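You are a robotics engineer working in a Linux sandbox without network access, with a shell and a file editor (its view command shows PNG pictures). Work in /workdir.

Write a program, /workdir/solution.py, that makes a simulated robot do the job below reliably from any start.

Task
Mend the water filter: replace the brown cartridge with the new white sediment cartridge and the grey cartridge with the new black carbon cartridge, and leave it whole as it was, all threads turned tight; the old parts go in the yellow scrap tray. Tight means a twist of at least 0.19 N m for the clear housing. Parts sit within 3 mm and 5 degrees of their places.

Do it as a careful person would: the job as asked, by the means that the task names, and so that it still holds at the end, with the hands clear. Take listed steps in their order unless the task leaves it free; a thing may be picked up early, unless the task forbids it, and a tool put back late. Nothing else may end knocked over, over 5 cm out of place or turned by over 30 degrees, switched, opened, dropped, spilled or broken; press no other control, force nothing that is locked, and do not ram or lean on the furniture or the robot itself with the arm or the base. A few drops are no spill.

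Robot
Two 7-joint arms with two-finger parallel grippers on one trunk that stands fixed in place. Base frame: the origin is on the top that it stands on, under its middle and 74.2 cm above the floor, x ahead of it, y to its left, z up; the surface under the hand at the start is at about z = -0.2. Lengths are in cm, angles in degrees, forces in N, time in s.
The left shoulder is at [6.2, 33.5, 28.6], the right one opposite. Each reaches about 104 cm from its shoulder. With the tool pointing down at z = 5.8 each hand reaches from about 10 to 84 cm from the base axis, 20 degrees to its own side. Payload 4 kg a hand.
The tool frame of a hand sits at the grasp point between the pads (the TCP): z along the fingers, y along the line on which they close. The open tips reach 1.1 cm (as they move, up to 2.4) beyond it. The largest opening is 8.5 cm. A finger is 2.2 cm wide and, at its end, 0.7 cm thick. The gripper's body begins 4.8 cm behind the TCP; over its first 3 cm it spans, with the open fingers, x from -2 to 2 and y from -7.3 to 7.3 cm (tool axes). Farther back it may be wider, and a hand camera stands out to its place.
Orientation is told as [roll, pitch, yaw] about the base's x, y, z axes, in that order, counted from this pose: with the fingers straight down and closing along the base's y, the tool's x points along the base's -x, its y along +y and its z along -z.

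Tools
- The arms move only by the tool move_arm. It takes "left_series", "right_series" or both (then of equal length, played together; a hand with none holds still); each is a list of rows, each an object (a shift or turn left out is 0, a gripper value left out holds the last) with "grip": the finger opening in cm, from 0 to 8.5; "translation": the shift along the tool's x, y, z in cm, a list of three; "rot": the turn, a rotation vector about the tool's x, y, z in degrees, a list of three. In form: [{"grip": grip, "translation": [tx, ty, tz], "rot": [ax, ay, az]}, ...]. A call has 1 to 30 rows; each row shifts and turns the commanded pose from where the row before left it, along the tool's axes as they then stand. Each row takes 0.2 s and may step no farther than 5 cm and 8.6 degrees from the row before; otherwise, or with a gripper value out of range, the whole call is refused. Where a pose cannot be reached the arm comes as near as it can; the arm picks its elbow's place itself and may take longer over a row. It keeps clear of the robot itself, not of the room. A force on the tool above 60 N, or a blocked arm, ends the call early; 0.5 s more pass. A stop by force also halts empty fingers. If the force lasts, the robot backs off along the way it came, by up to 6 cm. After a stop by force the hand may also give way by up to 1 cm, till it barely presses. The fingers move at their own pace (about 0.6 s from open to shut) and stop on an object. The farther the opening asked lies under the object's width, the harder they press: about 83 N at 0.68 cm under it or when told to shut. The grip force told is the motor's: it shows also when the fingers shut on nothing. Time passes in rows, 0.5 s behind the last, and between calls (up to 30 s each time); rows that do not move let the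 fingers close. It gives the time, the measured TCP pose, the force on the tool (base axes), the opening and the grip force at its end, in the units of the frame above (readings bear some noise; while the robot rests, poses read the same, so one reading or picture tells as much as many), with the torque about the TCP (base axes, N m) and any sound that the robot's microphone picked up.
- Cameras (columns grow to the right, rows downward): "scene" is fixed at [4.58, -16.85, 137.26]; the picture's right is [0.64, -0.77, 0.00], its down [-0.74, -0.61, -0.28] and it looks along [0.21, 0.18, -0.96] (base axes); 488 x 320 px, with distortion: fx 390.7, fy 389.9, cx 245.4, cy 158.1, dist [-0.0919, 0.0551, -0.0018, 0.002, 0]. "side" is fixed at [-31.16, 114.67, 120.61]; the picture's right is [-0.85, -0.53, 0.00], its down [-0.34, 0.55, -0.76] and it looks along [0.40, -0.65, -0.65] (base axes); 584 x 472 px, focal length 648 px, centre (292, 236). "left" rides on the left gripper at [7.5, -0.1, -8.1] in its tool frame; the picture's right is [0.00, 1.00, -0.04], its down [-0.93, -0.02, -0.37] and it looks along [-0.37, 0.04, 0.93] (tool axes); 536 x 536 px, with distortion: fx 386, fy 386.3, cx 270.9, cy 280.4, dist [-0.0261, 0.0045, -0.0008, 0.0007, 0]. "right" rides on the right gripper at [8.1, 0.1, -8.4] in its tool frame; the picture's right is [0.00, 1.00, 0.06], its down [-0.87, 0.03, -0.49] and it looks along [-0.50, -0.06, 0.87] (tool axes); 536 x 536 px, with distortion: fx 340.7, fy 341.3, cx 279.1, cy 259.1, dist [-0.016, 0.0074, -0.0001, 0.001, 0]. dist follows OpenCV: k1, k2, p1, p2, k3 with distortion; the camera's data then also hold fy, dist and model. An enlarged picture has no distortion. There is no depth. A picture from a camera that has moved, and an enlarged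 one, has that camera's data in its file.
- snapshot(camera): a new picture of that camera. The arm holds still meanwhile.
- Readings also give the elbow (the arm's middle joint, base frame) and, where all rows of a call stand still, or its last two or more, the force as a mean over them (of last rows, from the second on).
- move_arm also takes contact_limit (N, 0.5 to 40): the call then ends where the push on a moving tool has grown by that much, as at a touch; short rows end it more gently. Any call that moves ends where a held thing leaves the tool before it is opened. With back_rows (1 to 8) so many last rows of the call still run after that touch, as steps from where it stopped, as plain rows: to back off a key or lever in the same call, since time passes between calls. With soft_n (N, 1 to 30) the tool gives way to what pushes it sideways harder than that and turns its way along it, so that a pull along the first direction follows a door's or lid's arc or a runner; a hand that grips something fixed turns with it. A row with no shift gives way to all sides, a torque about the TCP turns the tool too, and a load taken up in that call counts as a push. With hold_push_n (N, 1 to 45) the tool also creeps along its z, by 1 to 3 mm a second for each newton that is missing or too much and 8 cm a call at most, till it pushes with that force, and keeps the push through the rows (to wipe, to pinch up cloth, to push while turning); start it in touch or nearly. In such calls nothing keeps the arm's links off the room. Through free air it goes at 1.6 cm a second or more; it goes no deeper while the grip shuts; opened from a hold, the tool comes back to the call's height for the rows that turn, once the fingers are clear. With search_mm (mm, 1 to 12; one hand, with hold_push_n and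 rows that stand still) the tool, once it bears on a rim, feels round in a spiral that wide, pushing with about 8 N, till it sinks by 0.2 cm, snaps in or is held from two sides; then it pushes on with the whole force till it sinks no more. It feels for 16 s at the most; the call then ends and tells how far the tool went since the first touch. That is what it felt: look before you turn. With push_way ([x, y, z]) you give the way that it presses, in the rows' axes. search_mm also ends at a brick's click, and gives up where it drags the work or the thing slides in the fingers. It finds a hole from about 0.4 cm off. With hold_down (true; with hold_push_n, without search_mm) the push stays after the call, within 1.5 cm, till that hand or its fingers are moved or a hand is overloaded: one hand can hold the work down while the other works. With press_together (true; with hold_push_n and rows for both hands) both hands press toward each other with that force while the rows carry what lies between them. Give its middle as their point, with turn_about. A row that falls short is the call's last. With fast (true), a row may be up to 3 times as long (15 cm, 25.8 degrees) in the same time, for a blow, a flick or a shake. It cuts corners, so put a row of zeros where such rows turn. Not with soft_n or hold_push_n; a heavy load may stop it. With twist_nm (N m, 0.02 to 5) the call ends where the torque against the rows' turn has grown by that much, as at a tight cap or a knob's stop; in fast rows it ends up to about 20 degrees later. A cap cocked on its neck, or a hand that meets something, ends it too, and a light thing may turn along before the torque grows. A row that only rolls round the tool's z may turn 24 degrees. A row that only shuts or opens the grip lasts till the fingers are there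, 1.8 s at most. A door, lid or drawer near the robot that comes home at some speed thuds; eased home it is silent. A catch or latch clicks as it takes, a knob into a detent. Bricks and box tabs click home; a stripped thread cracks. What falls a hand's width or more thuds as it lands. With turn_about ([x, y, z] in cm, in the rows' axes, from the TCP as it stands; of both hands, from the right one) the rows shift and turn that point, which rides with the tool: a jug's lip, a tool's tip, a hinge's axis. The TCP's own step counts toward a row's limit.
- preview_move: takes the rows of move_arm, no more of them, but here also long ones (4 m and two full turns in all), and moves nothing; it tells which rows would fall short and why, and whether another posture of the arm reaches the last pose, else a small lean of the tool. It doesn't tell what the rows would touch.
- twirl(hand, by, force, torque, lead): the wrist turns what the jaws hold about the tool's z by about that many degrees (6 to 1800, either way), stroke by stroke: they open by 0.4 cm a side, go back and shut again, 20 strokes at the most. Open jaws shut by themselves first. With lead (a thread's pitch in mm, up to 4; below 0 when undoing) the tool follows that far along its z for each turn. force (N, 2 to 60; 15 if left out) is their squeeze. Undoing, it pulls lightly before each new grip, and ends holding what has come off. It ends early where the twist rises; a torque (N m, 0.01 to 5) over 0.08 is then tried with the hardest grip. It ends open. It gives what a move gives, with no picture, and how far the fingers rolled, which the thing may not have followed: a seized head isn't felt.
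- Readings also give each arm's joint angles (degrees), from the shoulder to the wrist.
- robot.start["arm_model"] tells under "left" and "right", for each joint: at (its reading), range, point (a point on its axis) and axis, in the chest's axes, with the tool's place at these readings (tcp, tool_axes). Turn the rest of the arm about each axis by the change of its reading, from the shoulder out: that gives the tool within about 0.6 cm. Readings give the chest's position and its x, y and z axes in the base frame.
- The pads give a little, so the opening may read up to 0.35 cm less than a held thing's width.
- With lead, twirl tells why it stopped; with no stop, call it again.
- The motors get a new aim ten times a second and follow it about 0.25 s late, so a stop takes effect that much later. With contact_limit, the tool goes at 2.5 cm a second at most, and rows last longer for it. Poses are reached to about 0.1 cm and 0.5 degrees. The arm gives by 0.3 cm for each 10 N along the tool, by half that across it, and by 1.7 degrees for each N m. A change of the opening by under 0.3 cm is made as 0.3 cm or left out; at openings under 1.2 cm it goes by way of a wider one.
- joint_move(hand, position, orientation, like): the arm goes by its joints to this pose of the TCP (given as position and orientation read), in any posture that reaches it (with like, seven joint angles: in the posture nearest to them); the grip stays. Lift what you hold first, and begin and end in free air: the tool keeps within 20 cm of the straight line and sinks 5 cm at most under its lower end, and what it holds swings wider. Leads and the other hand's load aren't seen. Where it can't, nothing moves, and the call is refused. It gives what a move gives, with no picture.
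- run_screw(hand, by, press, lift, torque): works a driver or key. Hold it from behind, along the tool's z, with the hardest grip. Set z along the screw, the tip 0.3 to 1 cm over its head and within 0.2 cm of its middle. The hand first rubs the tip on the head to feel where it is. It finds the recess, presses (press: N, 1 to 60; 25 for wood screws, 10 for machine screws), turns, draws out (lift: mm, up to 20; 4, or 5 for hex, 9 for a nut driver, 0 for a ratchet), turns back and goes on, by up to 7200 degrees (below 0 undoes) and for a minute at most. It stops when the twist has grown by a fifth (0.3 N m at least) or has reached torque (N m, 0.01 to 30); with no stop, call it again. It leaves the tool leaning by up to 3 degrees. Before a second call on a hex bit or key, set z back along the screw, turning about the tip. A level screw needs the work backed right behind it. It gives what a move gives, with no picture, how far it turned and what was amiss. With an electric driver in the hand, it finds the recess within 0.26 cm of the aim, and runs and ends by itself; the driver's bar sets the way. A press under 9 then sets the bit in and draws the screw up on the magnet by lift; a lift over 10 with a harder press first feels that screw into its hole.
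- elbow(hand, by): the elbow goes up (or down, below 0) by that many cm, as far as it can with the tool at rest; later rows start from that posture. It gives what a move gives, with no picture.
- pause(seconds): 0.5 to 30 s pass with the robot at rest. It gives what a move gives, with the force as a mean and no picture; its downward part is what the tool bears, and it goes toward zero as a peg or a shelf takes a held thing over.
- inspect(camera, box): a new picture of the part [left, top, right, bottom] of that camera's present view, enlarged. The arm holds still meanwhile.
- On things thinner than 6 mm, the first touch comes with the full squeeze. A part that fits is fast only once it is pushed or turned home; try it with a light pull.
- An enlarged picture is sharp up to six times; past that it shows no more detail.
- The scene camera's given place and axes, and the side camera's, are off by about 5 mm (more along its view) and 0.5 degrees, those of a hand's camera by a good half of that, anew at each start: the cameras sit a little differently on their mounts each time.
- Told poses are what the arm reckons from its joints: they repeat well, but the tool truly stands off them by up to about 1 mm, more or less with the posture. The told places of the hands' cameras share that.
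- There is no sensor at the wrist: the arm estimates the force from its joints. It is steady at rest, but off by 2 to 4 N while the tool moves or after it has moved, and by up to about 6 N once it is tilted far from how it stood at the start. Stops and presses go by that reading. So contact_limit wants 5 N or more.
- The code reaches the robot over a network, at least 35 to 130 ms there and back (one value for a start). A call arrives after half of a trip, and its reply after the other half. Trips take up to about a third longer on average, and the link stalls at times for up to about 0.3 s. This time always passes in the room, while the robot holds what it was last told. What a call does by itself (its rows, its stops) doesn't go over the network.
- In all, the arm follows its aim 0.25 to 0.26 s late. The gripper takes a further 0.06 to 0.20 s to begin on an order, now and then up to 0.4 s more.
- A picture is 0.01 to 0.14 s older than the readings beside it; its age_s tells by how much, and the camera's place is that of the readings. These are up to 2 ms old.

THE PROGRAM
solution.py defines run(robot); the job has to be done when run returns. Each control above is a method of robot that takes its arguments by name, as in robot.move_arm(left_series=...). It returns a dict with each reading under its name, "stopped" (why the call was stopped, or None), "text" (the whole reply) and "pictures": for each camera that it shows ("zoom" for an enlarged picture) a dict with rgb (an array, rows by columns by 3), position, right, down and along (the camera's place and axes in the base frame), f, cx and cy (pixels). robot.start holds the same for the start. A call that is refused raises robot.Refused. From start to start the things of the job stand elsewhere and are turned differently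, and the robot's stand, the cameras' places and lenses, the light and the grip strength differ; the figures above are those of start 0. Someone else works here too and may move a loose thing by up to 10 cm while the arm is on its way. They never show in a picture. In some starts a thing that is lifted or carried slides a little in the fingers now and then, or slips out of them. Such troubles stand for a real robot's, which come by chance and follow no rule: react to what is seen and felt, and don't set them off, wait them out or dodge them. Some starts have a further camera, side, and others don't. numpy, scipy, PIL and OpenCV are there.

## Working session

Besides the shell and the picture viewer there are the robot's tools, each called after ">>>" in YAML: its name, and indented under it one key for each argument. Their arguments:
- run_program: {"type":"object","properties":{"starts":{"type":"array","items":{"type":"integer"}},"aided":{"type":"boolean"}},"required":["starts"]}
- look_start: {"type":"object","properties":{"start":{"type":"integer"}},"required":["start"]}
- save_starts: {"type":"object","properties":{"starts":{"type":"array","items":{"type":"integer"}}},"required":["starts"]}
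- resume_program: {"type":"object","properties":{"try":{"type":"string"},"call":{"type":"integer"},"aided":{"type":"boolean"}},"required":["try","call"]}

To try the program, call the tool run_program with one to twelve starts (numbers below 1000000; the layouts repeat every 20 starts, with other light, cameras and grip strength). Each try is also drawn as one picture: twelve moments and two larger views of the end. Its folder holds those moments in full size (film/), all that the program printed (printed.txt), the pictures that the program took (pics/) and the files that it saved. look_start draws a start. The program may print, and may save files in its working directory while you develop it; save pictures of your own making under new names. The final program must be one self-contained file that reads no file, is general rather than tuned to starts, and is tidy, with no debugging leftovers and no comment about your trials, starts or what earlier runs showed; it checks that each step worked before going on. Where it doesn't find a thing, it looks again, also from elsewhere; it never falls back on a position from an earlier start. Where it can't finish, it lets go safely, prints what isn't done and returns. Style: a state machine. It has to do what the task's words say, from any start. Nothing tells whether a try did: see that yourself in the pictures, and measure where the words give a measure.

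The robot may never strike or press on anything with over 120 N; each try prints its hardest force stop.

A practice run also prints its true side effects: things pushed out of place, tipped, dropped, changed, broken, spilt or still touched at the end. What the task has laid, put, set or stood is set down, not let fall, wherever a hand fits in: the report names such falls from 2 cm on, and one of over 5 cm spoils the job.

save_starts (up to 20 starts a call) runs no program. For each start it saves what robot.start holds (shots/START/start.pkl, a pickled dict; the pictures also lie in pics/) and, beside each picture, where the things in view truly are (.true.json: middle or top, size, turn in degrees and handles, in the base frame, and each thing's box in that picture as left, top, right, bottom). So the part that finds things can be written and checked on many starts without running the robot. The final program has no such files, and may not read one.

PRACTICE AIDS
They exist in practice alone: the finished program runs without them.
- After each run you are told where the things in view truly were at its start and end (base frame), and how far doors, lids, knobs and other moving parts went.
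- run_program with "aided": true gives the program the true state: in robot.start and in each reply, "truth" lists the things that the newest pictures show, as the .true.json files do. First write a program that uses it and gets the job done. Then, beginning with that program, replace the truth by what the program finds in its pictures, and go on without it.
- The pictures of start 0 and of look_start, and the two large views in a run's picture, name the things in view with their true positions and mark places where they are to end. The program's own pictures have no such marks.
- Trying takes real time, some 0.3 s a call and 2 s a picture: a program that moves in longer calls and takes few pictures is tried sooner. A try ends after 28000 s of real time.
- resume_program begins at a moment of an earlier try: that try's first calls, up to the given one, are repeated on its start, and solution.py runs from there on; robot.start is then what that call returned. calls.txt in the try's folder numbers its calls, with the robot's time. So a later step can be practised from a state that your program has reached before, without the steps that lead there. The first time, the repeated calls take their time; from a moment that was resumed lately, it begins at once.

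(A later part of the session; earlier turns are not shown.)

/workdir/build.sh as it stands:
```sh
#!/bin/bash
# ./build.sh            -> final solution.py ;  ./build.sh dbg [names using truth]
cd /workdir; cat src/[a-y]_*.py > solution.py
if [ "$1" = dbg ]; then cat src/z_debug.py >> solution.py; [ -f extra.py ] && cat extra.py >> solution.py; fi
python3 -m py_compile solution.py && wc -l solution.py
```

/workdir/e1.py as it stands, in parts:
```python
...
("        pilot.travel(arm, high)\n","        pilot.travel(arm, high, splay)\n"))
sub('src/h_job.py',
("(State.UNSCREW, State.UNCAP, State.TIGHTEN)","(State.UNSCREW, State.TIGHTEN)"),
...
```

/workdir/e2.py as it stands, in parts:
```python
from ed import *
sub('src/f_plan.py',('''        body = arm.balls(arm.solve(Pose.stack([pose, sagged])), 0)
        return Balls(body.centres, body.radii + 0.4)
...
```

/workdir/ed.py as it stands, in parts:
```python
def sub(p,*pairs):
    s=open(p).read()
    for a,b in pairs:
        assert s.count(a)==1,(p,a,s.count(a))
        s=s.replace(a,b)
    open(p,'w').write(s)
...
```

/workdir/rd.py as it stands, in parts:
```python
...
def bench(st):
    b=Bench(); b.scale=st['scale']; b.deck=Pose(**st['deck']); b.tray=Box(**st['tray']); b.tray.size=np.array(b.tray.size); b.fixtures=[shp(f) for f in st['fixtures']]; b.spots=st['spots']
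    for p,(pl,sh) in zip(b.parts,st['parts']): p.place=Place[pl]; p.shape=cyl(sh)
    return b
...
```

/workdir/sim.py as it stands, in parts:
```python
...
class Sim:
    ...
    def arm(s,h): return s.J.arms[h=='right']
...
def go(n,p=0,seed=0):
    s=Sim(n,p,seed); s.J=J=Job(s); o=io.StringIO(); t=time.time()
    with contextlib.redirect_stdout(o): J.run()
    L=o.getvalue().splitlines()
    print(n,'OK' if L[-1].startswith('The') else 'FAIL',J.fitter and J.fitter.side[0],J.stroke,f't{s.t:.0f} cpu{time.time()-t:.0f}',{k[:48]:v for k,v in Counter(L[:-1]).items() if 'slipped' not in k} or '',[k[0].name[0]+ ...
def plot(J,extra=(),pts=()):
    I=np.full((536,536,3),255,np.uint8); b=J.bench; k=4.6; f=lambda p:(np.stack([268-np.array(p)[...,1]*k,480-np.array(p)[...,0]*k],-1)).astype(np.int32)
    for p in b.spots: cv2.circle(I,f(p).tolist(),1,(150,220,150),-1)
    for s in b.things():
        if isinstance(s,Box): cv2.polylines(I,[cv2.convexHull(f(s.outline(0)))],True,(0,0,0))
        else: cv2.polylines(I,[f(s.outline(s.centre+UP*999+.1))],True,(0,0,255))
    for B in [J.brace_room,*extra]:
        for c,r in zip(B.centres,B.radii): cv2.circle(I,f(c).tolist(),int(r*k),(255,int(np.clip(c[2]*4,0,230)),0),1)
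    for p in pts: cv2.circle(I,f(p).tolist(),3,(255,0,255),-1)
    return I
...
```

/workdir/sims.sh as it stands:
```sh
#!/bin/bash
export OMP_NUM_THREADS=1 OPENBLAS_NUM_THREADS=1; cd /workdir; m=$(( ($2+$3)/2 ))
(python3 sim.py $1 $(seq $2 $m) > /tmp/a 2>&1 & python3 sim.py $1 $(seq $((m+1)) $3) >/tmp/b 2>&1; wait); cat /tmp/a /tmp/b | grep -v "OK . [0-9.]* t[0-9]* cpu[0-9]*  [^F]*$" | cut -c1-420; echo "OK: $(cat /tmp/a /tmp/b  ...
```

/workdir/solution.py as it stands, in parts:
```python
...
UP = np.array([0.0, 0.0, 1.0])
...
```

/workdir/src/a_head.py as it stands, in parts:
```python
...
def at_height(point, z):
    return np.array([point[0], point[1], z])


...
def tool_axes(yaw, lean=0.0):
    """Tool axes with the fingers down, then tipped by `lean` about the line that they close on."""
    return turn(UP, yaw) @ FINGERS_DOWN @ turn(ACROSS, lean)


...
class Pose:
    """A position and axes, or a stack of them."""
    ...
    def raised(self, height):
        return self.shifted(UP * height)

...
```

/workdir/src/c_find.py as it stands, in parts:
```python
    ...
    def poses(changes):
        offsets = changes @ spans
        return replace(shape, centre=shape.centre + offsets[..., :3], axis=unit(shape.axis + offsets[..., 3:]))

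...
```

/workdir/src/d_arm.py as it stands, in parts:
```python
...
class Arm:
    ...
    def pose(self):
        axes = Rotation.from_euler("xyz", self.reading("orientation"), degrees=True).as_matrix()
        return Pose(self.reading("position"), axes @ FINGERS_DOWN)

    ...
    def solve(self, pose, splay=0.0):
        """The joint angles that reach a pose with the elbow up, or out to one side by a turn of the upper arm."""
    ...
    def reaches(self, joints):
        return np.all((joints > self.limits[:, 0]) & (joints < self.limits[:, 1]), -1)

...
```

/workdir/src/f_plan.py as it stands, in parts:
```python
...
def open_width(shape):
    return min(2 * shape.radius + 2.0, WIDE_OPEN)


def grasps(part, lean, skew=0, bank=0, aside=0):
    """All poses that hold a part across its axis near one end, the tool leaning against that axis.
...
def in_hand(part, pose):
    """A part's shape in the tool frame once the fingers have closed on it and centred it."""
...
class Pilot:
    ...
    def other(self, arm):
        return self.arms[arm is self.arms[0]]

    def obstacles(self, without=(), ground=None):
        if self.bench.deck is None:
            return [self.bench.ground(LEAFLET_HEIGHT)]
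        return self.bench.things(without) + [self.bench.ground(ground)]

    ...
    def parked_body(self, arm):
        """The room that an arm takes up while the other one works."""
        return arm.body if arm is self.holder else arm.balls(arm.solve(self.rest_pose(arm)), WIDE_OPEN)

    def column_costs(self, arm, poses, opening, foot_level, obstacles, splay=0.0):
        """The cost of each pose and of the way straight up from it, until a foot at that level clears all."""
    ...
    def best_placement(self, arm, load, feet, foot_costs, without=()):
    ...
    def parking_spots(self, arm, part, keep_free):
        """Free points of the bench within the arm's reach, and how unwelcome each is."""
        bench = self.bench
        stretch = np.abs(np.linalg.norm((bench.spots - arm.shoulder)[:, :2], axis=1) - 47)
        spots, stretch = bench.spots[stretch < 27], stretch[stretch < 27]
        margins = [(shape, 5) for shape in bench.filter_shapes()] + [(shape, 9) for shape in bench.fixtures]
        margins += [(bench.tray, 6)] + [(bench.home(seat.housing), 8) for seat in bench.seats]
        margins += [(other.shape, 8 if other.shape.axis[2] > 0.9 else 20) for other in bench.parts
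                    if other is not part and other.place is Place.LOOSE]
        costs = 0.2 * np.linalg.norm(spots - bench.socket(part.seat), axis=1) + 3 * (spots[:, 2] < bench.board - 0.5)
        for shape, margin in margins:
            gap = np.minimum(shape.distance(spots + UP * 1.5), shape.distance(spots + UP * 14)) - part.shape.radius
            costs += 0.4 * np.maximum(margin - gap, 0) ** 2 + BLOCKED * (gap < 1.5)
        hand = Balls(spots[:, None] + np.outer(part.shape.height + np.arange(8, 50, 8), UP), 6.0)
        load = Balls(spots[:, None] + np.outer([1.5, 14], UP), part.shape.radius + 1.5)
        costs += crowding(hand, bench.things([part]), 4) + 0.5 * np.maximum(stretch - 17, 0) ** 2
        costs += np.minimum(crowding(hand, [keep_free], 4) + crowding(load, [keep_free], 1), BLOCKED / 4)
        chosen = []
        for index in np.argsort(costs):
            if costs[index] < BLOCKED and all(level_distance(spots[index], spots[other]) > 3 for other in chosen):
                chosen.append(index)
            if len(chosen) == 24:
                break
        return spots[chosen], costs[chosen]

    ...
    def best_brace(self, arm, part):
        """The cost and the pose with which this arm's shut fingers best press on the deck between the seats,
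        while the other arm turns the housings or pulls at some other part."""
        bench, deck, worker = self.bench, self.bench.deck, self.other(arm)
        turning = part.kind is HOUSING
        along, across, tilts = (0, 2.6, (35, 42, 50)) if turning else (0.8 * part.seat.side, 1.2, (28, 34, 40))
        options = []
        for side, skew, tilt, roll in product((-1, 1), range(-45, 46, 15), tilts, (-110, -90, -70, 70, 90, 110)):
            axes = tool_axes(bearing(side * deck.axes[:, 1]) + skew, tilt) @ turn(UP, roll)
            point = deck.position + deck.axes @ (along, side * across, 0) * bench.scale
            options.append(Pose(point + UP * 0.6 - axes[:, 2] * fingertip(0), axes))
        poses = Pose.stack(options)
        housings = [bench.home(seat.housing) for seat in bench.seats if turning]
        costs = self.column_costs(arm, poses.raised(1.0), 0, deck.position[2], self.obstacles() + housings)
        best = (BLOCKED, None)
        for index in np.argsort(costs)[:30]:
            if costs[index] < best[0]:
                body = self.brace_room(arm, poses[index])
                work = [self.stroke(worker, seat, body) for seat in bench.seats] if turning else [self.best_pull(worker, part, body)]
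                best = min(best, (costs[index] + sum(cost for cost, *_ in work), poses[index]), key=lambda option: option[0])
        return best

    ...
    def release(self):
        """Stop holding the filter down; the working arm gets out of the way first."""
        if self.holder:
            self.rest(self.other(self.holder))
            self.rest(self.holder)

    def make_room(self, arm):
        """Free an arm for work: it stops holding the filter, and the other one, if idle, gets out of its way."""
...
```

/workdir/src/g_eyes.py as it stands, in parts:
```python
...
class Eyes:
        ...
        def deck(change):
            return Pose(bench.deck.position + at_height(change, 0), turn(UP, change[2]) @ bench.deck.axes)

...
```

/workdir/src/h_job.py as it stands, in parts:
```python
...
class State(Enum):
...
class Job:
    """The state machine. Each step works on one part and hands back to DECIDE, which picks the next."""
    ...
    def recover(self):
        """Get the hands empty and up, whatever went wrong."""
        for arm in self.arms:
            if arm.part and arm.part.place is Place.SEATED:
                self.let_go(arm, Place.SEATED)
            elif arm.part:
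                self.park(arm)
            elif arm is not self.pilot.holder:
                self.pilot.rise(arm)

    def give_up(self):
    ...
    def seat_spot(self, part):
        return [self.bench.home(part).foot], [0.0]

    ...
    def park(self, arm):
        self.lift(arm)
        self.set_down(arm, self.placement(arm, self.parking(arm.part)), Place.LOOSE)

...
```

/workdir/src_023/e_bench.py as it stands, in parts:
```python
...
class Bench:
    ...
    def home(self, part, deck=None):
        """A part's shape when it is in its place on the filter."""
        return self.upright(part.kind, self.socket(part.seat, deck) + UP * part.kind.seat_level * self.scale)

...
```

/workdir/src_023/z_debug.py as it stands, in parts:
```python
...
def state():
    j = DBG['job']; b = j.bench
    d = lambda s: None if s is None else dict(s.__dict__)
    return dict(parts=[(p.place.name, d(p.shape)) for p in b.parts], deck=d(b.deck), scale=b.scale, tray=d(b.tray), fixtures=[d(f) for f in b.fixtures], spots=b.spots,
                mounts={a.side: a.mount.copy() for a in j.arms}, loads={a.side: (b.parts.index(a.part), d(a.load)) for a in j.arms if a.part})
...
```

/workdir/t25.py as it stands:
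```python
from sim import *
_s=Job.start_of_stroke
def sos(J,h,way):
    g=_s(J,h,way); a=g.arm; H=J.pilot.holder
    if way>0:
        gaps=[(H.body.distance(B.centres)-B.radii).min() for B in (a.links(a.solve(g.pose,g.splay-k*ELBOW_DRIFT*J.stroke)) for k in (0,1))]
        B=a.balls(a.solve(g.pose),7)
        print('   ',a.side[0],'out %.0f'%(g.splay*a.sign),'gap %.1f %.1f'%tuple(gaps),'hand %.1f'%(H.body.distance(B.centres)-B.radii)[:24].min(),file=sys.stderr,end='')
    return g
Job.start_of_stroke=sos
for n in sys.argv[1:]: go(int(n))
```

```bash
cd /workdir && cat ed.py && python3 - <<'EOF'
from ed import *
sub('src/f_plan.py',("""        housings = [bench.home(seat.housing) for seat in bench.seats if turning]
        costs = self.column_costs(arm, poses.raised(1.0), 0, deck.position[2], self.obstacles() + housings)
""","""        obstacles = self.obstacles() + [self.parked_body(worker)]
        obstacles += [bench.home(seat.housing) for seat in bench.seats if turning]
        costs = self.column_costs(arm, poses.raised(1.0), 0, deck.position[2], obstacles)
"""))
sub('src/h_job.py',("""            elif arm.part:
                self.park(arm)
""","""            elif arm.part:
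                self.pilot.release()
                self.pilot.make_room(arm)
                self.park(arm)
"""))
sub('sim.py',("for c,r in zip(B.centres,B.radii): cv2","for c,r in zip(B.centres.reshape(-1,3),B.radii): cv2"))
EOF
./build.sh; export OMP_NUM_THREADS=1; (python3 t25.py $(seq 0 9) > /tmp/a 2>&1 & python3 t25.py $(seq 10 19) > /tmp/b 2>&1; wait); cat /tmp/a /tmp/b | cut -c1-250
```

```text
def sub(p,*pairs):
    s=open(p).read()
    for a,b in pairs:
        assert s.count(a)==1,(p,a,s.count(a))
        s=s.replace(a,b)
    open(p,'w').write(s)
def between(p,a,b,new):
    s=open(p).read(); i=s.index(a); j=s.index(b,i); open(p,'w').write(s[:i]+new+s[j:])
2135 solution.py
0 OK l 144.0 t1292 cpu11   
1 OK r 144.0 t1291 cpu9   
2 OK r 144.0 t1296 cpu14   
3 OK r 144.0 t1289 cpu12   
4 OK l 144.0 t1285 cpu12   
5 OK r 144.0 t1323 cpu6   
6 OK l 144.0 t1356 cpu14  ['Sbla1'] 
7 OK r 144.0 t1355 cpu14  ['Sbla1'] 
8 OK r 144.0 t1317 cpu14   
9 OK l 144.0 t1353 cpu12  ['Swhi1'] 
    l out 19 gap 4.3 7.9 hand 0.7    l out -1 gap 3.2 6.7 hand 0.8    r out -39 gap 10.3 6.2 hand 1.1    r out -19 gap 13.3 9.7 hand 1.8    r out -39 gap 7.6 4.1 hand 1.4    r out -19 gap 8.9 5.3 hand 3.5    r out -39 gap 8.9 3.4 hand 0.7    r out -1
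11 OK r 144.0 t1311 cpu12   
12 OK r 144.0 t1311 cpu17   
13 OK r 96.0 t1287 cpu7   
14 OK r 96.0 t1317 cpu8   
15 OK l 144.0 t1321 cpu14   
16 OK r 144.0 t1288 cpu10   
17 OK r 144.0 t1293 cpu14   
18 OK l 144.0 t1313 cpu10   
19 OK r 144.0 t1293 cpu15   
    l out 19 gap 12.3 12.3 hand 0.8    l out 19 gap 15.8 17.1 hand 1.1    r out -39 gap 9.7 4.0 hand 2.5    r out -19 gap 10.4 6.2 hand 5.1    r out -39 gap 10.6 4.2 hand 1.8    r out -19 gap 11.9 5.7 hand 1.2    r out -36 gap 9.1 4.6 hand 0.6    r o
```

```bash
cd /workdir && cat /tmp/a /tmp/b | grep out | sed 's/    \([lr]\) out/\n\1 out/g' | paste - - | cut -c1-120; grep -c OK /tmp/a /tmp/b; grep "^10\|FAIL" /tmp/b | cut -c1-200; time ./sims.sh 0 20 39
```

```text
	l out 19 gap 4.3 7.9 hand 0.7
l out -1 gap 3.2 6.7 hand 0.8	r out -39 gap 10.3 6.2 hand 1.1
r out -19 gap 13.3 9.7 hand 1.8	r out -39 gap 7.6 4.1 hand 1.4
r out -19 gap 8.9 5.3 hand 3.5	r out -39 gap 8.9 3.4 hand 0.7
r out -19 gap 10.9 5.9 hand 0.8	l out 19 gap 7.4 11.8 hand 1.8
l out -1 gap 4.6 9.5 hand 2.0	r out -39 gap 7.0 2.7 hand 0.9
r out -19 gap 7.8 4.6 hand 1.1	l out -1 gap 5.8 9.1 hand 1.0
l out -1 gap 2.5 5.7 hand 1.7	r out -39 gap 6.1 2.7 hand 0.4
r out -39 gap 9.0 5.5 hand 1.5	r out -39 gap 4.4 1.5 hand 1.7
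r out -39 gap 7.7 4.3 hand 4.1	l out 19 gap 4.6 8.6 hand 1.5
l out -1 gap 3.8 7.4 hand 4.410 OK l 144.0 t1291 cpu20   	
l out 19 gap 12.3 12.3 hand 0.8	l out 19 gap 15.8 17.1 hand 1.1
r out -39 gap 9.7 4.0 hand 2.5	r out -19 gap 10.4 6.2 hand 5.1
r out -39 gap 10.6 4.2 hand 1.8	r out -19 gap 11.9 5.7 hand 1.2
r out -36 gap 9.1 4.6 hand 0.6	r out -13 gap 10.4 6.8 hand 1.0
r out -39 gap 7.2 2.4 hand 1.5	r out -33 gap 7.0 5.5 hand 0.7
l out -1 gap 6.5 11.4 hand 1.6	l out -1 gap 3.3 11.1 hand 4.6
r out -19 gap 10.0 5.5 hand 1.7	r out -19 gap 15.0 11.5 hand 4.3
r out -39 gap 8.4 4.3 hand 0.7	r out -19 gap 9.5 5.5 hand 1.3
l out 19 gap 5.4 10.5 hand 3.7	l out -1 gap 2.4 8.2 hand 2.6
r out -39 gap 10.9 3.5 hand 2.1	r out -39 gap 11.5 7.1 hand 1.6
/tmp/a:10
/tmp/b:10
10 OK l 144.0 t1291 cpu20   
OK: 20
real	2m10.918s
user	4m6.273s
sys	0m0.439s
```

```bash
cd /workdir && (./sims.sh 0.03 40 119; ./sims.sh -0.3 0 39) > /tmp/sims.out 2>&1; cat /tmp/sims.out | cut -c1-330
```

```text
Still running in the background as job /tmp/bash_jobs.1000/ca5d8c0f34a4 (pid 9095).
```

```bash
cd /workdir && cat src/b_view.py src/c_find.py
```

```text
# ---------------------------------------------------------------- pictures

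MAP_STEPS = 1000


def packed(values):
    """A map of small numbers as integers, to save memory."""
    return np.round(values * MAP_STEPS).astype(np.int16)


def ramp(value, low, high):
    return np.clip((value - low) / (high - low), 0, 1)


def fingertip(opening):
    """How far the fingertips reach beyond the TCP."""
    return float(np.sqrt(5.715 ** 2 - (opening / 2 - 0.49) ** 2) - 3.25)


class View:
    """A picture freed of lens distortion and colour cast, and the place it was taken from."""

    def __init__(self, picture, mount=None):
        self.focal = np.array([picture["f"], picture.get("fy", picture["f"])])
        self.middle = np.array([picture["cx"], picture["cy"]]) - 0.5
        lens = np.array([[self.focal[0], 0, self.middle[0]], [0, self.focal[1], self.middle[1]], [0, 0, 1]])
        distortion = np.asarray(picture.get("dist", np.zeros(5)), float)
        rgb = cv2.undistort(np.asarray(picture["rgb"], np.float32) + 8, lens, distortion)
        self.shown = cv2.erode((rgb.min(-1) > 7).astype(np.uint8), np.ones((5, 5)), borderValue=0)
        self.rgb = np.maximum(cv2.GaussianBlur(rgb, (0, 0), 0.8), 8)
        cast = np.zeros(3, np.float32)
        pixels = np.log(self.rgb[::4, ::4]).reshape(-1, 3)
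        for spread in (0.35, 0.2, 0.15):
            grey = pixels[(np.ptp(pixels - cast, axis=1) < spread) & (pixels.mean(1) > 4.3)]
            if len(grey) > 300:
                cast = np.median(grey - grey.mean(1, keepdims=True), 0)
        self.rgb /= np.exp(cast)
        self.told_origin = np.asarray(picture["position"], float)
        self.told_axes = np.column_stack([picture["right"], picture["down"], picture["along"]])
        self.mount = np.zeros(6) if mount is None else mount
        self._colours, self._edges = {}, {}

    @property
    def origin(self):
        return self.told_origin + self.told_axes @ self.mount[:3]

    @property
    def axes(self):
        return self.told_axes @ cv2.Rodrigues(np.radians(self.mount[3:]))[0]

    def project(self, points):
        local = (points - self.origin) @ self.axes
        return local[..., :2] / np.maximum(local[..., 2:], 0.1) * self.focal + self.middle

    def sample(self, image, pixels):
        """The values of a picture, or of a packed map, at these pixels."""
        flat = np.clip(pixels, -9, 9999).reshape(-1, 2).astype(np.float32)
        padded = np.concatenate([flat, np.zeros((256 - len(flat) % 256, 2), np.float32)])
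        values = cv2.remap(image, padded.reshape(-1, 256, 2), None, cv2.INTER_LINEAR)
        if image.dtype == np.int16:
            values = values / np.float32(MAP_STEPS)
        return values.reshape(len(padded), -1)[:len(flat)].reshape(pixels.shape[:-1] + image.shape[2:])

    def shows(self, pixels):
        return self.sample(self.shown, pixels) > 0

    def look_up(self, colour, points):
        """How much of a colour there is at these points, and whether they are in view."""
        pixels = self.project(points)
        return self.sample(self.colour(colour), pixels), self.shows(pixels)

    def hide_balls(self, balls):
        for centre, radius in zip(balls.centres, balls.radii):
            depth = (centre - self.origin) @ self.axes[:, 2]
            if depth > radius + 2:
                column, row = self.project(centre)
                cv2.circle(self.shown, (int(column), int(row)), int(radius / depth * self.focal[0]) + 2, 0, -1)

    def hide_hull(self, points):
        if np.all((points - self.origin) @ self.axes[:, 2] > -3):
            pixels = np.clip(self.project(points), -3e4, 3e4).astype(np.int32)
            cv2.fillConvexPoly(self.shown, cv2.convexHull(pixels), 0)

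    def without(self, shapes, grown=0.2):
        """This view with some things blotted out."""
        view = copy(self)
        view.shown = self.shown.copy()
        for shape in shapes:
            view.hide_hull(shape.outline(self.origin, grown))
        return view

    def hide_fingers(self, pose, opening):
        tip, gap = fingertip(opening), opening / 2
        for side in (-1, 1):
            pad = [(x, side * (gap + y), tip + z) for x in (-1.3, 1.3) for y in (-0.15, 1.0) for z in (0.2, -4.0)]
            link = [(x, side * (gap + y), tip + z) for x in (-1.6, 1.6)
                    for y, z in ((0.9, -0.8), (0.4, -4.0), (0.4, -7.5), (4.2, -7.5), (3.8, -4.0))]
            for shape in (pad, link):
                self.hide_hull(pose.carry(shape))
        self.hide_hull(pose.carry(list(product((-2.1, 2.1), (-5, 5), (-4.8, -7)))))

    def edges(self, spread):
        """A map of edges, faint or strong alike, spread over so many pixels.

        Each pixel holds a vector at twice the angle of the edge's normal, of length 1 on a clear edge.
        """
        if 0 not in self._edges:
            smooth, patch = cv2.GaussianBlur(self.rgb, (0, 0), 0.7), np.ones((5, 5))
            dx, dy = cv2.Sobel(smooth, -1, 1, 0) / 8, cv2.Sobel(smooth, -1, 0, 1) / 8
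            doubled = np.dstack([(dx * dx - dy * dy).mean(-1), (2 * dx * dy).mean(-1)])
            power = np.linalg.norm(doubled, axis=-1)
            ridge = power - cv2.morphologyEx(power, cv2.MORPH_OPEN, patch)
            grain = 2 + 6 * float(np.percentile(power[::3, ::3], 30))
            self._edges[0] = packed(unit(doubled) * (ridge / (cv2.dilate(power, patch) + grain))[..., None])
        if spread not in self._edges:
            wide = cv2.GaussianBlur(self._edges[0] * np.float32(np.hypot(spread, 1) / MAP_STEPS), (0, 0), spread)
            self._edges[spread] = packed(wide / np.maximum(np.linalg.norm(wide, axis=-1, keepdims=True), 1))
        return self._edges[spread]

    def colour(self, name):
        """A map, from 0 to 1, of how well each pixel has the named colour; "any" favours places with edges."""
        if name not in self._colours:
            self._colours[name] = packed(self._make_colour(name))
        return self._colours[name]

    def _make_colour(self, name):
        log = np.log(self.rgb)
        red, green, blue = np.moveaxis(log, -1, 0)
        light = log.mean(-1)
        if name == "blue":
            return ramp(np.minimum(0.6 * (blue - red), blue - green), 0.12, 0.42)
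        if name == "yellow":
            return ramp(np.minimum(red, green) - blue, 0.2, 1.15) * ramp(light, 3.7, 4.0)
        if name == "white":
            return ramp(np.ptp(log, axis=-1), 0.38, 0.22) * ramp(light, 4.6, 5.4)
        if name == "black":
            return np.maximum(ramp(log.max(-1), 4.6, 4.0), ramp(green - np.maximum(red, blue), 0.1, 0.35))
        if name == "brown":
            return ramp(red - blue, 0.0, 0.6)
        return 0.5 + cv2.GaussianBlur(np.sum((self.edges(1) / np.float32(MAP_STEPS)) ** 2, -1) * self.shown, (0, 0), 12)


# ---------------------------------------------------------------- finding things

def grid(centre, reach, step):
    span = np.arange(-reach, reach + step / 2, step)
    return np.asarray(centre, float) + np.array([(x, y, 0.0) for x in span for y in span])


def colour_share(views, colour, points):
    """The mean amount of a colour at each point over the views that show it, and their number."""
    values, shown = map(np.array, zip(*(view.look_up(colour, points) for view in views)))
    return (values * shown).sum(0) / np.maximum(shown.sum(0), 1), shown.sum(0)


def contrast(view, colour, inside, outside):
    """For stacks of point pairs across an outline: how much more colour lies inside, and the share in view."""
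    (inner, inner_shown), (outer, outer_shown) = view.look_up(colour, inside), view.look_up(colour, outside)
    shown = inner_shown & outer_shown
    step = np.clip((inner - outer) / 0.3, -1, 1)
    return (step * shown).sum(-1) / np.maximum(shown.sum(-1), 1), shown.mean(-1)


def pooled(contrasts):
    """One score from several views; an outline that is hardly in view scores low."""
    scores, shares = map(np.array, zip(*contrasts))
    weights = shares ** 2
    return (scores * weights).sum(0) / (weights.sum(0) + 0.3)


def outline_score(views, colour, shape):
    return pooled(contrast(view, colour, shape.outline(view.origin, -0.35, 7), shape.outline(view.origin, 0.5, 7))
                  for view in views)


def best_poses(views, colour, radius, height, centres, most):
    """The best few distinct upright cylinders of a colour about these centres, each with its score."""
    probes = centres[:, None] + 0.8 * radius * turn(UP, np.arange(0, 360, 90))[..., 0]
    centres = centres[colour_share(views, colour, probes)[0].mean(1) > 0.12]
    scores = outline_score(views, colour, Cylinder(centres, UP, radius, height)) if len(centres) else np.zeros(1)
    found = []
    while len(found) < most and scores.max() > 0.1:
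        best = int(np.argmax(scores))
        found.append((float(scores[best]), Cylinder(centres[best], UP, radius, height)))
        scores[np.linalg.norm(centres - centres[best], axis=1) < 2 * radius] = 0
    return found


def edge_match(view, kind, shapes, blur, count):
    """How well the sides and rims of a stack of parts lie on a picture's edges, and the share of them in view."""
    centre, axis = (np.float32(v @ view.axes)[:, None] for v in (shapes.centre - view.origin, shapes.axis))
    radius, height = float(shapes.radius), float(shapes.height)
    rise = -np.sum(centre * axis, -1, keepdims=True)
    across = 1e-4 - centre - rise * axis
    facing = unit(across)
    sideways = np.cross(axis, facing)
    grazing = np.minimum(radius / np.linalg.norm(across, axis=-1, keepdims=True), 0.999)
    angle = np.linspace(0, 2 * np.pi, count, endpoint=False, dtype=np.float32)[:, None]
    outward, around = (np.cos(a) * facing + np.sin(a) * sideways for a in (angle, angle + np.pi / 2))
    lines = []
    for level, size in kind.rims:
        visible = (0 < level < 1) | (rise * (2 * level - 1) > height / 2) | ((size > 0.8) & (np.cos(angle) > grazing))
        lines.append((centre + (level - 0.5) * height * axis + size * radius * outward, around * visible))
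    run = np.linspace(-0.4, 0.4, 1 + round(count * height / radius / 10), dtype=np.float32)[:, None]
    for side in (-1, 1):
        points = centre + run * height * axis + radius * (grazing * facing + side * np.sqrt(1 - grazing ** 2) * sideways)
        lines.append((points, np.broadcast_to(axis, points.shape)))
    points, tangents = (np.concatenate(column, 1) for column in zip(*lines))
    rays = points[..., :2] / np.maximum(points[..., 2:], 0.1)
    x, y = np.moveaxis(tangents[..., :2] - rays * tangents[..., 2:], -1, 0)
    pixels, length = rays * np.float32(view.focal) + np.float32(view.middle), np.hypot(x, y) + 1e-6
    spread = min(round(blur * view.focal[0] / np.median(np.linalg.norm(centre, axis=-1))), 6)
    edges, shown = view.sample(view.edges(spread), pixels), view.shows(pixels)
    match = (edges[..., 0] * (y * y - x * x) - edges[..., 1] * 2 * x * y) / length
    starts = np.cumsum([0] + [points.shape[1] for points, _ in lines[:-1]])
    matched, in_view = (np.add.reduceat(values * shown, starts, 1) for values in (match, length))
    # Averaging the lines' roots rates a fair match of all lines over a perfect match of some.
    score = (np.sqrt(np.maximum(matched * in_view, 0)).sum(1) / (in_view.sum(1) + 1e-3)) ** 2
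    return score, in_view.sum(1) / length.sum(1)


def likeness(views, kind, shapes, blur, count=12):
    """How much each pose of a stack looks like a part of this kind, from 0 to about 1."""
    matches = np.zeros((len(views), 2, len(shapes.centre)))
    for match, view in zip(matches, views):
        near = np.flatnonzero(np.abs(view.project(shapes.centre) / view.middle - 1).max(1) < 1.2)
        for chunk in np.array_split(near, 1 + len(near) // 4000) if len(near) else ():
            some = replace(shapes, centre=shapes.centre[chunk], axis=shapes.axis[chunk])
            amount, shown = view.look_up(kind.colour, some.outline(view.origin, -0.5, 2))
            match[:, chunk] = edge_match(view, kind, some, blur, count)
            match[0, chunk] *= ramp((amount * shown).sum(1) / np.maximum(shown.sum(1), 1), 0.05, 0.45)
    return pooled(matches)


def refine(views, kind, shape, shifts, tilts):
    """The best pose near a given one, and its likeness.

    The rows of `shifts` and `tilts` span how far the centre and the axis are expected to be off.
    """
    spans = np.array([[*shift, 0, 0, 0] for shift in shifts] + [[0, 0, 0, *tilt] for tilt in tilts])
    random = np.random.default_rng(0)

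    def poses(changes):
        offsets = changes @ spans
        return replace(shape, centre=shape.centre + offsets[..., :3], axis=unit(shape.axis + offsets[..., 3:]))

    change, spread = np.zeros(len(spans)), np.eye(len(spans))
    for blur in np.geomspace(0.3, 0.05, 12):
        trials = random.multivariate_normal(change, spread, 50 * len(spans))
        scores = likeness(views, kind, poses(trials), blur, 24) - 0.004 * np.sum(trials ** 2, 1)
        best = trials[np.argsort(-scores)[:len(trials) // 8]]
        change, spread = best.mean(0), 0.7 * np.cov(best.T) + 0.3 * spread
    return float(likeness(views, kind, poses(change[None]), 0.06, 24)[0]), poses(change)


def refine_level(views, kind, shape):
    """As `refine`, for a part that keeps its slope."""
    return refine(views, kind, shape, 0.5 * np.eye(3), [] if shape.upright else [0.1 * np.cross(UP, shape.axis)])


def resting_axes(kind):
    """The ways in which a part may stand or lie."""
    lying = turn(UP, np.arange(0, 180, 12))[..., 0]
    axes = np.vstack([UP, lying])
    return axes if kind.reversible else np.vstack([axes, -axes])


def find_part(views, kind, model, ground, taken, most=10):
    """The likeliest pose of a part that rests on one of the ground points, clear of all that is `taken`."""
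    def free(shape):
        return min(thing.distance(shape.core).min() for thing in taken) > 0.5 * min(model.radius, model.height / 2)

    centres, axes, promising = [], [], {}
    for axis in resting_axes(kind):
        rise = round(replace(model, axis=axis).rise, 2)
        if rise not in promising:
            points = ground + UP * rise
            points = points[np.min([thing.distance(points) for thing in taken], 0) > 0.5]
            share, seen = colour_share(views, kind.colour, points)
            promising[rise] = points[np.argsort(-share * np.minimum(seen, 2))]
        centres.append(promising[rise][:2000 if axis[2] == 0 else 12000])
        axes.append(np.tile(axis, (len(centres[-1]), 1)))
    stack = replace(model, centre=np.concatenate(centres), axis=np.concatenate(axes))
    scores = likeness(views, kind, stack, 0.3, 10)
    options = []
    for _ in range(most):
        index = int(np.argmax(scores))
        guess = replace(model, centre=stack.centre[index], axis=stack.axis[index])
        alike = np.abs(stack.axis @ guess.axis) if kind.reversible else stack.axis @ guess.axis
        scores[(np.linalg.norm(stack.centre - guess.centre, axis=1) < 2) & (alike > 0.8)] = -1
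        options.append(refine_level(views, kind, guess))
    options.sort(key=lambda option: -option[0])
    for _, level in [option for option in options if not option[1].upright][:2]:
        for slope in (-0.5, -0.2, 0.2, 0.5):
            guess = replace(level, axis=unit(level.axis + slope * UP))
            score, shape = refine(views, kind, guess, np.diag([0.5, 0.5, 0.9]), [0.2 * UP, 0.1 * np.cross(UP, level.axis)])
            options.append((score - 0.06, shape))
    return max((option for option in options if free(option[1])), key=lambda option: option[0], default=(0.0, None))


def find_edges(view, colour, curve, reach):
    """Where a colour ends, sought across a closed curve: the pixels, their normals and weights."""
    pixels = view.project(curve)
    tangents = unit(np.roll(pixels, -1, 0) - np.roll(pixels, 1, 0))
    normals = tangents[:, ::-1] * [1, -1]
    normals *= np.sign(np.sum(normals * (pixels - pixels.mean(0))))
    span = max(3.0, reach * view.focal[0] / np.linalg.norm(curve.mean(0) - view.origin))
    offsets = np.arange(-round(span) - 4, round(span) + 4.25, 0.5)
    lines = pixels[:, None] + offsets[:, None] * normals[:, None]
    amount, rgb, shown = view.sample(view.colour(colour), lines), view.sample(view.rgb, lines), view.shows(lines)
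    offsets = offsets[4:-4]
    fall = (amount[:, :-8] - amount[:, 8:]) * (shown[:, :-8] & shown[:, 8:])
    rough = np.argmax(fall * np.exp(-0.5 * (offsets / span) ** 2), 1)
    change = np.linalg.norm(rgb[:, 2:-6] - rgb[:, 6:-2], axis=-1)
    change *= np.abs(offsets - offsets[rough, None]) <= 2
    peak = np.maximum(change - 0.7 * change.max(1, keepdims=True), 0) + 1e-9
    exact = (peak * offsets).sum(1) / peak.sum(1)
    weights = ramp(fall[np.arange(len(fall)), rough], 0.04, 0.25) * view.shows(pixels)
    return pixels + exact[:, None] * normals, normals, weights


def fit_curves(curves, spreads, reaches=(0.7, 0.4, 0.2, 0.15)):
    """Shift a model until its curves lie on the pictures' edges.

    `curves(change)` lists (view, colour, closed curve); `spreads` tells how far each entry of the
    change is expected to go. Returns the change and the share of the visible curves found.
    """
    spreads = np.asarray(spreads, float)
    change = np.zeros(len(spreads))
    for reach in reaches:
        edges = [find_edges(view, colour, curve, reach) for view, colour, curve in curves(change)]
        weights = np.concatenate([weight for _, _, weight in edges])

        def misses(trial):
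            return np.concatenate([np.sum((view.project(curve) - pixels) * normals, 1)
                                   for (view, _, curve), (pixels, normals, _) in zip(curves(trial), edges)])

        def residuals(trial):
            miss, softness = misses(trial), 4 * reach
            softened = np.sign(miss) * softness * np.sqrt(np.log1p((miss / softness) ** 2))
            return np.concatenate([weights * softened, trial / spreads])

        change = least_squares(residuals, change, x_scale=spreads, diff_step=None, max_nfev=12).x
    shown = sum(view.shows(view.project(curve)).sum() for view, _, curve in curves(change))
    return change, float(np.sum((weights > 0.3) & (np.abs(misses(change)) < 2)) / max(shown, 12))


def pair_up(options):
    """The best of some pairs of scored blue shapes that are spaced like the filter's seats, or None."""
    pairs = [(one + other, a, b) for (one, a), (other, b) in options if 8.8 < level_distance(a.centre, b.centre) < 13]
    return max(pairs, key=lambda pair: pair[0])[1:] if pairs else None


def find_seated_caps(views):
    """The two blue caps inside the housings, or None."""
    places = grid([42, 0, 0], 36, 0.6)
    centres = np.concatenate([places + UP * z for z in np.arange(13.0, 17.6, 0.75)])
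    found = [option for option in best_poses(views, "blue", 1.6, 2.0, centres, most=6) if option[0] > 0.35]
    return pair_up((a, b) for a, b in combinations(found, 2) if abs(a[1].centre[2] - b[1].centre[2]) < 1.6)


def fit_seated_caps(views, caps, mounts=()):
    """Refine both caps' places together, and with them the errors of the given camera mounts."""
    known = [mount.copy() for mount in mounts]

    def shapes(change):
        for index, mount in enumerate(mounts):
            mount[:] = known[index] + change[6 + 6 * index:12 + 6 * index]
        z = np.mean([cap.centre[2] for cap in caps]) + change[4]
        centres = [at_height(cap.centre[:2] + change[2 * i:2 * i + 2], z) for i, cap in enumerate(caps)]
        scale = level_distance(*centres) / SEAT_SPACING
        return [Cylinder(centre, UP, CAP.radius * scale + change[5], CAP.height * scale) for centre in centres]

    def curves(change):
        return [(view, "blue", cap.outline(view.origin)) for cap in shapes(change) for view in views]

    change, support = fit_curves(curves, [0.6] * 5 + [0.05] + [0.3] * 6 * len(mounts))
    return shapes(change), support


def find_tray(views, floor, around, reach):
    """The yellow tray as a box, or None."""
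    rim = floor + TRAY_HEIGHT
    run = np.linspace(-0.8, 0.8, 7)
    square = np.array([point for t in run for point in ((t, -1, 0), (t, 1, 0), (-1, t, 0), (1, t, 0))])
    centres = grid(at_height(around, rim - 0.5), reach, 0.7)
    share, seen = colour_share(views, "yellow", centres[:, None] + grid(np.zeros(3), 6, 3))
    centres = centres[np.argsort(-np.sum(share ** 2 * (seen > 0), 1))[:1000]]
    best = (0.35, None, None)
    for yaw in range(0, 90, 5):
        edge = square @ turn(UP, yaw).T
        inside, outside = (centres[:, None] + edge * (TRAY_SIDE / 2 + margin) for margin in (-0.8, 1.0))
        scores = pooled(contrast(view, "yellow", inside, outside) for view in views)
        if scores.max() > best[0]:
            best = (scores.max(), centres[scores > scores.max() - 0.02].mean(0), yaw)
    _, centre, yaw = best
    if centre is None:
        return None

    def tray(change):
        return Box(at_height(centre, floor + TRAY_HEIGHT / 2) + change[:3], turn(UP, yaw + change[3]),
                   np.array([TRAY_SIDE + change[4], TRAY_SIDE + change[5], TRAY_HEIGHT]))

    change, support = fit_curves(lambda change: [(view, "yellow", tray(change).contour(view.origin)) for view in views],
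                                 [1, 1, 0.1, 5, 1.5, 1.5], (1.3, 0.7, 0.4, 0.25))
    return tray(change) if support > 0.4 else None


def find_leaflet(views, table, deck, shoulders):
    """The leaning leaflet and the wall behind it as boxes, or None."""
    slope = np.array([LEAFLET_LEAN, 0, LEAFLET_HEIGHT])
    half = LEAFLET_WIDTH / 2
    inside = [slope * 0.03 + (0, y, 0) for y in np.linspace(1 - half, half - 1, 16)]
    outside = [(-0.8, y, 0) for y in np.linspace(1 - half, half - 1, 16)]
    for side, share in product((-1, 1), np.linspace(0.04, 0.5, 8)):
        inside.append(slope * share + (0, side * (half - 0.8), 0))
        outside.append(slope * share + (0, side * (half + 0.8), 0))
    shifts = np.array(list(product(np.arange(4, 24, 0.8), np.arange(-16, 16, 0.8), [0])))
    best = (0.3, None, None)
    for side, skew in product((90, -90), range(-32, 33, 2)):
        axes = turn(UP, bearing(deck.axes[:, 0]) + side + skew)
        feet = at_height(deck.position, table) + shifts @ axes.T
        inner, outer = (feet[:, None] + np.array(points) @ axes.T for points in (inside, outside))
        scores = pooled(contrast(view, "white", inner, outer) for view in views)
        if scores.max() > best[0]:
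            best = (scores.max(), feet[np.argmax(scores)], axes)
    if best[1] is None:
        return None
    foot, axes = best[1:]
    sheet = axes @ turn(ACROSS, np.degrees(np.arctan2(LEAFLET_LEAN, LEAFLET_HEIGHT)))
    wall = max(LEAFLET_DEPTH, *((shoulder - foot) @ axes[:, 0] + 9.5 for shoulder in shoulders))
    return [Box(foot + axes @ slope / 2 + sheet[:, 0], sheet, (3, LEAFLET_WIDTH + 1, np.linalg.norm(slope) + 1)),
            Box(foot + axes[:, 0] * (wall + 20), axes, (40, 300, 300))]


def find_clear_ground(views, deck, board):
    """Points of the board, and of the table beside it, with plain ground all round them."""
    reach = 50
    points = grid(at_height(deck.position, board - BOARD_THICKNESS / 2), reach, 1.0)
    pixels = [view.project(points) for view in views]
    logs = np.log1p([view.sample(view.rgb, place) for view, place in zip(views, pixels)])
    hidden = ~np.array([view.shows(place) for view, place in zip(views, pixels)])
    tints = np.ma.array(logs - 0.8 * logs.mean(-1, keepdims=True), mask=np.repeat(hidden[..., None], 3, -1))
    tints = np.ma.median(tints, 0).filled(9)
    off_base = np.linalg.norm(points - deck.position, axis=1)
    seen, grey = ~hidden.all(0), np.ptp(tints, axis=1) < 0.2
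    on_board = np.linalg.norm(tints - np.median(tints[seen & grey & (off_base < 20)], 0), axis=1) < 0.16
    on_table = np.linalg.norm(tints - np.median(tints[seen & ~on_board], 0), axis=1) < 0.2
    disc = cv2.getStructuringElement(cv2.MORPH_ELLIPSE, (9, 9))
    spots = []
    for ground, level in ((on_board & (off_base < 40), board), (on_table & ~on_board, board - BOARD_THICKNESS)):
        clear = cv2.erode(ground.reshape(2 * reach + 1, -1).astype(np.uint8), disc, borderValue=0).ravel() > 0
        spots.append(points[clear & (points[:, 0] > 15)] * [1, 1, 0] + UP * level)
    return np.concatenate(spots)
```

```bash
cd /workdir && cat /tmp/sims.out | cut -c1-400
```

```text
15 OK l 144.0 t1575 cpu21  ['Sblu3', 'Fblu2', 'Scle1', 'Sgre1'] [('blue end cap', ([32., 3., 2.]), ([0.4, 0.9, 0. ])), ('grey cartridge', ([ 35., -24.,  3.]), ([-1. , -0.1, 0. ]))]
25 OK r 144.0 t1671 cpu12  ['Sblu5', 'Fblu2', 'Scle1'] [('blue end cap', ([ 44., -48.,  0.]), ([-0., -0., -1.])), ('blue end cap', ([ 41., -22.,  1.]), ([-0., -0., -1.]))]
30 OK l 144.0 t1644 cpu29  ['Sbro4', 'Fbro2', 'Scle1', 'Sbla1'] [('brown cartridge', ([34., 9., 2.]), ([-0.4, -0.9, 0. ])), ('brown cartridge', ([67., 4., 2.]), ([0.8, 0.6, 0. ]))]
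4 FAIL l 144.0 t1510 cpu28  ['Sblu12', 'Fblu1', 'Scle1', 'Swhi1'] [('blue end cap', ([42., 21., 1.]), ([-0., -0., -1.])), ('white sediment cartridge', ([37., 35., 2.]), ([ 0.8, -0.6, 0. ]))]
10 OK l 144.0 t1563 cpu30  ['Sblu5', 'Fblu3', 'Scle1'] [('blue end cap', ([47., 12., 2.]), ([ 0.3, -0.9, 0. ]))]
37 OK r 144.0 t1460 cpu17  ['Sgre2', 'Fgre1'] [('grey cartridge', ([ 40., -18.,  2.]), ([ 1. , -0.3, 0. ]))]
OK: 79
OK: 40
```

```bash
cd /workdir && cat > t30.py <<'EOF'
from sim import *
_s=Job.step
def st(J,state):
    p=J.part
    if state is not State.DECIDE and p is not None and p.shape is not None: print(state.name,p.kind.name,p.seat.side,p.shape.centre.round(1),p.shape.axis.round(2),file=sys.stderr)
    return _s(J,state)
Job.step=st
J=go(int(sys.argv[1])%40,float(sys.argv[2]),int(sys.argv[1])//40)
cv2.imwrite('view/t30.png',plot(J))
EOF
export OMP_NUM_THREADS=1; python3 t30.py 84 0.03 2>&1 | cut -c1-200
```

```text
UNSCREW clear housing -1 [36.  12.7 10.5] [0. 0. 1.]
UNSCREW clear housing 1 [35.7  1.9 10.5] [0. 0. 1.]
UNCAP blue end cap -1 [36.  12.7 14.7] [0. 0. 1.]
RECOVER blue end cap -1 [36.  12.7 21.2] [0. 0. 1.]
FIND blue end cap -1 [36.  12.7 21.2] [0. 0. 1.]
STAND blue end cap -1 [42.2 20.8  1.4] [-0. -0. -1.]
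FREE blue end cap -1 [42.2 20.8  1.4] [-0. -0. -1.]
STAND clear housing -1 [33.9 25.3  6.6] [0. 0. 1.]
STAND blue end cap -1 [42.2 20.8  1.4] [-0. -0. -1.]
STAND blue end cap -1 [49.9 53.3  1.1] [ 0.26 -0.97  0.  ]
STAND blue end cap -1 [ 20.8 -31.7   1. ] [ 0.26  0.97 -0.  ]
UNCAP blue end cap 1 [35.7  1.9 14.7] [0. 0. 1.]
SCRAP brown cartridge -1 [36.  12.7  9. ] [0. 0. 1.]
FIT white sediment cartridge -1 [38.1 34.6  5. ] [0. 0. 1.]
RECOVER white sediment cartridge -1 [38.1 34.6 24.9] [0. 0. 1.]
FIND white sediment cartridge -1 [38.1 34.6 24.9] [0. 0. 1.]
STAND white sediment cartridge -1 [37.4 34.9  2.2] [ 0.81 -0.59  0.  ]
FIT white sediment cartridge -1 [24.8 16.3  5.1] [-0.  0.  1.]
SCRAP grey cartridge 1 [35.7  1.9  9. ] [0. 0. 1.]
FIT black carbon cartridge 1 [33.2 43.8  4.1] [0. 0. 1.]
FIT blue end cap -1 [26.9 53.3  0.4] [-0.  0.  1.]
STAND blue end cap -1 [26.9 53.3  0.4] [-0.  0.  1.]
FIT blue end cap -1 [26.8 53.3  0.4] [-0. -0.  1.]
STAND blue end cap -1 [26.8 53.3  0.4] [-0. -0.  1.]
FIT blue end cap -1 [26.9 53.3  0.4] [-0.  0.  1.]
STAND blue end cap -1 [26.9 53.3  0.4] [-0.  0.  1.]
FIT blue end cap -1 [30.8 33.3  1.4] [-0. -0.  1.]
STAND blue end cap -1 [30.8 33.3  1.4] [-0. -0.  1.]
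FIT blue end cap -1 [26.8 53.3  0.4] [0. 0. 1.]
STAND blue end cap -1 [26.8 53.3  0.4] [0. 0. 1.]
FIT blue end cap -1 [27.8 50.3  0.4] [-0.  0.  1.]
STAND blue end cap -1 [27.8 50.3  0.4] [-0.  0.  1.]
FIT blue end cap -1 [26.8 53.3  0.4] [0. 0. 1.]
STAND blue end cap -1 [26.8 53.3  0.4] [0. 0. 1.]
FIT blue end cap -1 [27.8 50.3  0.4] [0. 0. 1.]
STAND blue end cap -1 [27.8 50.3  0.4] [0. 0. 1.]
FIT blue end cap -1 [22.8 53.3  0.4] [ 0. -0.  1.]
GIVE_UP blue end cap -1 [22.8 53.3  0.4] [ 0. -0.  1.]
4 FAIL l 144.0 t1510 cpu27  ['Sblu12', 'Fblu1', 'Scle1', 'Swhi1'] [('blue end cap', ([42., 21., 1.]), ([-0., -0., -1.])), ('white sediment cartridge', ([37., 35., 2.]), ([ 0.8, -0.6, 0. ]))]
```

```bash
cd /workdir && cat >> t30.py <<'EOF'
if len(sys.argv)>3:
    P=J.pilot; part=J.part; P.variety=0
    for arm in J.arms:
        print(arm.side,arm.shoulder.round(1),arm.pose.position.round(),P.holder)
        level=part.shape.centre[2]-part.shape.rise
        obstacles=P.obstacles([part],min(level,J.bench.board))+[P.parked_body(P.other(arm))]
        poses=grasps(part,0); c=P.column_costs(arm,poses,open_width(part.shape),level,obstacles); print(c.round())
        load=in_hand(part,poses[int(c.argmin())]); print(load)
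        print(P.best_placement(arm,load,*J.seat_spot(part),[part,*part.seat.parts]))
EOF
export OMP_NUM_THREADS=1; python3 t30.py 84 0.03 x 2>/dev/null | cut -c1-200
```

```text
4 FAIL l 144.0 t1510 cpu27  ['Sblu12', 'Fblu1', 'Scle1', 'Swhi1'] [('blue end cap', ([42., 21., 1.]), ([-0., -0., -1.])), ('white sediment cartridge', ([37., 35., 2.]), ([ 0.8, -0.6, 0. ]))]
left [ 6.  33.  28.6] [20. 53. 37.] None
[1002. 1002. 1002. 1003. 1003. 1003. 1002. 1002. 1002. 1001. 1001. 1001. 1001. 1001. 1001. 1001. 1001. 1001. 1001. 1001. 1001. 1001. 1001. 1001. 1001. 1001. 1001. 1001. 1001. 1001.]
Cylinder(centre=array([0.  , 0.  , 1.82]), axis=array([-0.,  0., -1.]), radius=1.546478643166994, height=2.0125407000118414)
(np.float64(0.015259351008378321), Pose(position=array([36.  , 12.7 , 16.49]), axes=array([[ 0.87, -0.5 , -0.  ],
       [-0.5 , -0.87,  0.  ],
       [-0.  ,  0.  , -1.  ]])))
right [  6.  -33.   28.6] [ 20. -53.  37.] None
[1000. 1000. 1001. 1001. 1001. 1001. 1002. 1002. 1001. 1001. 1001. 1001. 1000. 1000. 1000. 1000. 1000. 1000. 1000. 1000. 1000. 1000. 1000. 1000. 1000. 1000. 1000. 1000. 1000. 1000.]
Cylinder(centre=array([0.  , 0.  , 1.82]), axis=array([-0.,  0., -1.]), radius=1.546478643166994, height=2.0125407000118414)
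(np.float64(0.007838916939434528), Pose(position=array([36.  , 12.7 , 16.49]), axes=array([[ 0.5 ,  0.87, -0.  ],
       [ 0.87, -0.5 , -0.  ],
       [-0.  ,  0.  , -1.  ]])))
```

```bash
cd /workdir && cat > t31.py <<'EOF'
from sim import *
s=Sim(4,0); J=Job(s); a=J.arms[0]; print(a.lengths,a.limits)
for z in (0,2,5,8,12):
    print(z,[d for d in range(15,85) if a.reaches(a.solve(Pose(at_height(a.shoulder,z)+[d,0,0],tool_axes(180))))][::999], [d for d in range(15,85) if a.reaches(a.solve(Pose(at_height(a.shoulder,z+20)+[d,0,0],tool_axes(180))))][-1])
EOF
python3 t31.py
```

```text
[42.08 31.45 30.95] [[-170.   170. ]
 [-121.   121. ]
 [-170.   170. ]
 [  25.   143.5]
 [-170.   170. ]
 [  12.   114. ]
 [-167.   167. ]]
0 [33] 68
2 [30] 67
5 [25] 66
8 [23] 65
12 [21] 63
```

```bash
cd /workdir && python3 - <<'EOF'
from ed import *
sub('src/f_plan.py',("""        chosen = []
        for index in np.argsort(costs):
""","""        takes = Pose(spots + UP * (part.shape.height - part.kind.bite), tool_axes(180))
        for height in (1, bench.ceiling - bench.table + 2):
            costs += 60 * ~arm.reaches(arm.solve(takes.raised(height)))
        chosen = []
        for index in np.argsort(costs):
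"""))
EOF
./build.sh; export OMP_NUM_THREADS=1; python3 t30.py 84 0.03 2>&1 | tail -1 | cut -c1-200; ./sims.sh 0 0 39; awk 'length>130' solution.py | wc -l; awk 'length>125' solution.py | wc -l; python3 -m pyflakes solution.py 2>&1 | head
```

```text
2138 solution.py
4 OK l 144.0 t1629 cpu26  ['Sblu4', 'Fblu1', 'Scle1', 'Sbro1'] [('blue end cap', ([42., 21., 1.]), ([-0., -0., -1.])), ('brown cartridge', ([ 30., -22.,  3.]), ([-0.9, 0.5, 0. ]))]
OK: 40
2
3
python3.13: No module named pyflakes
```

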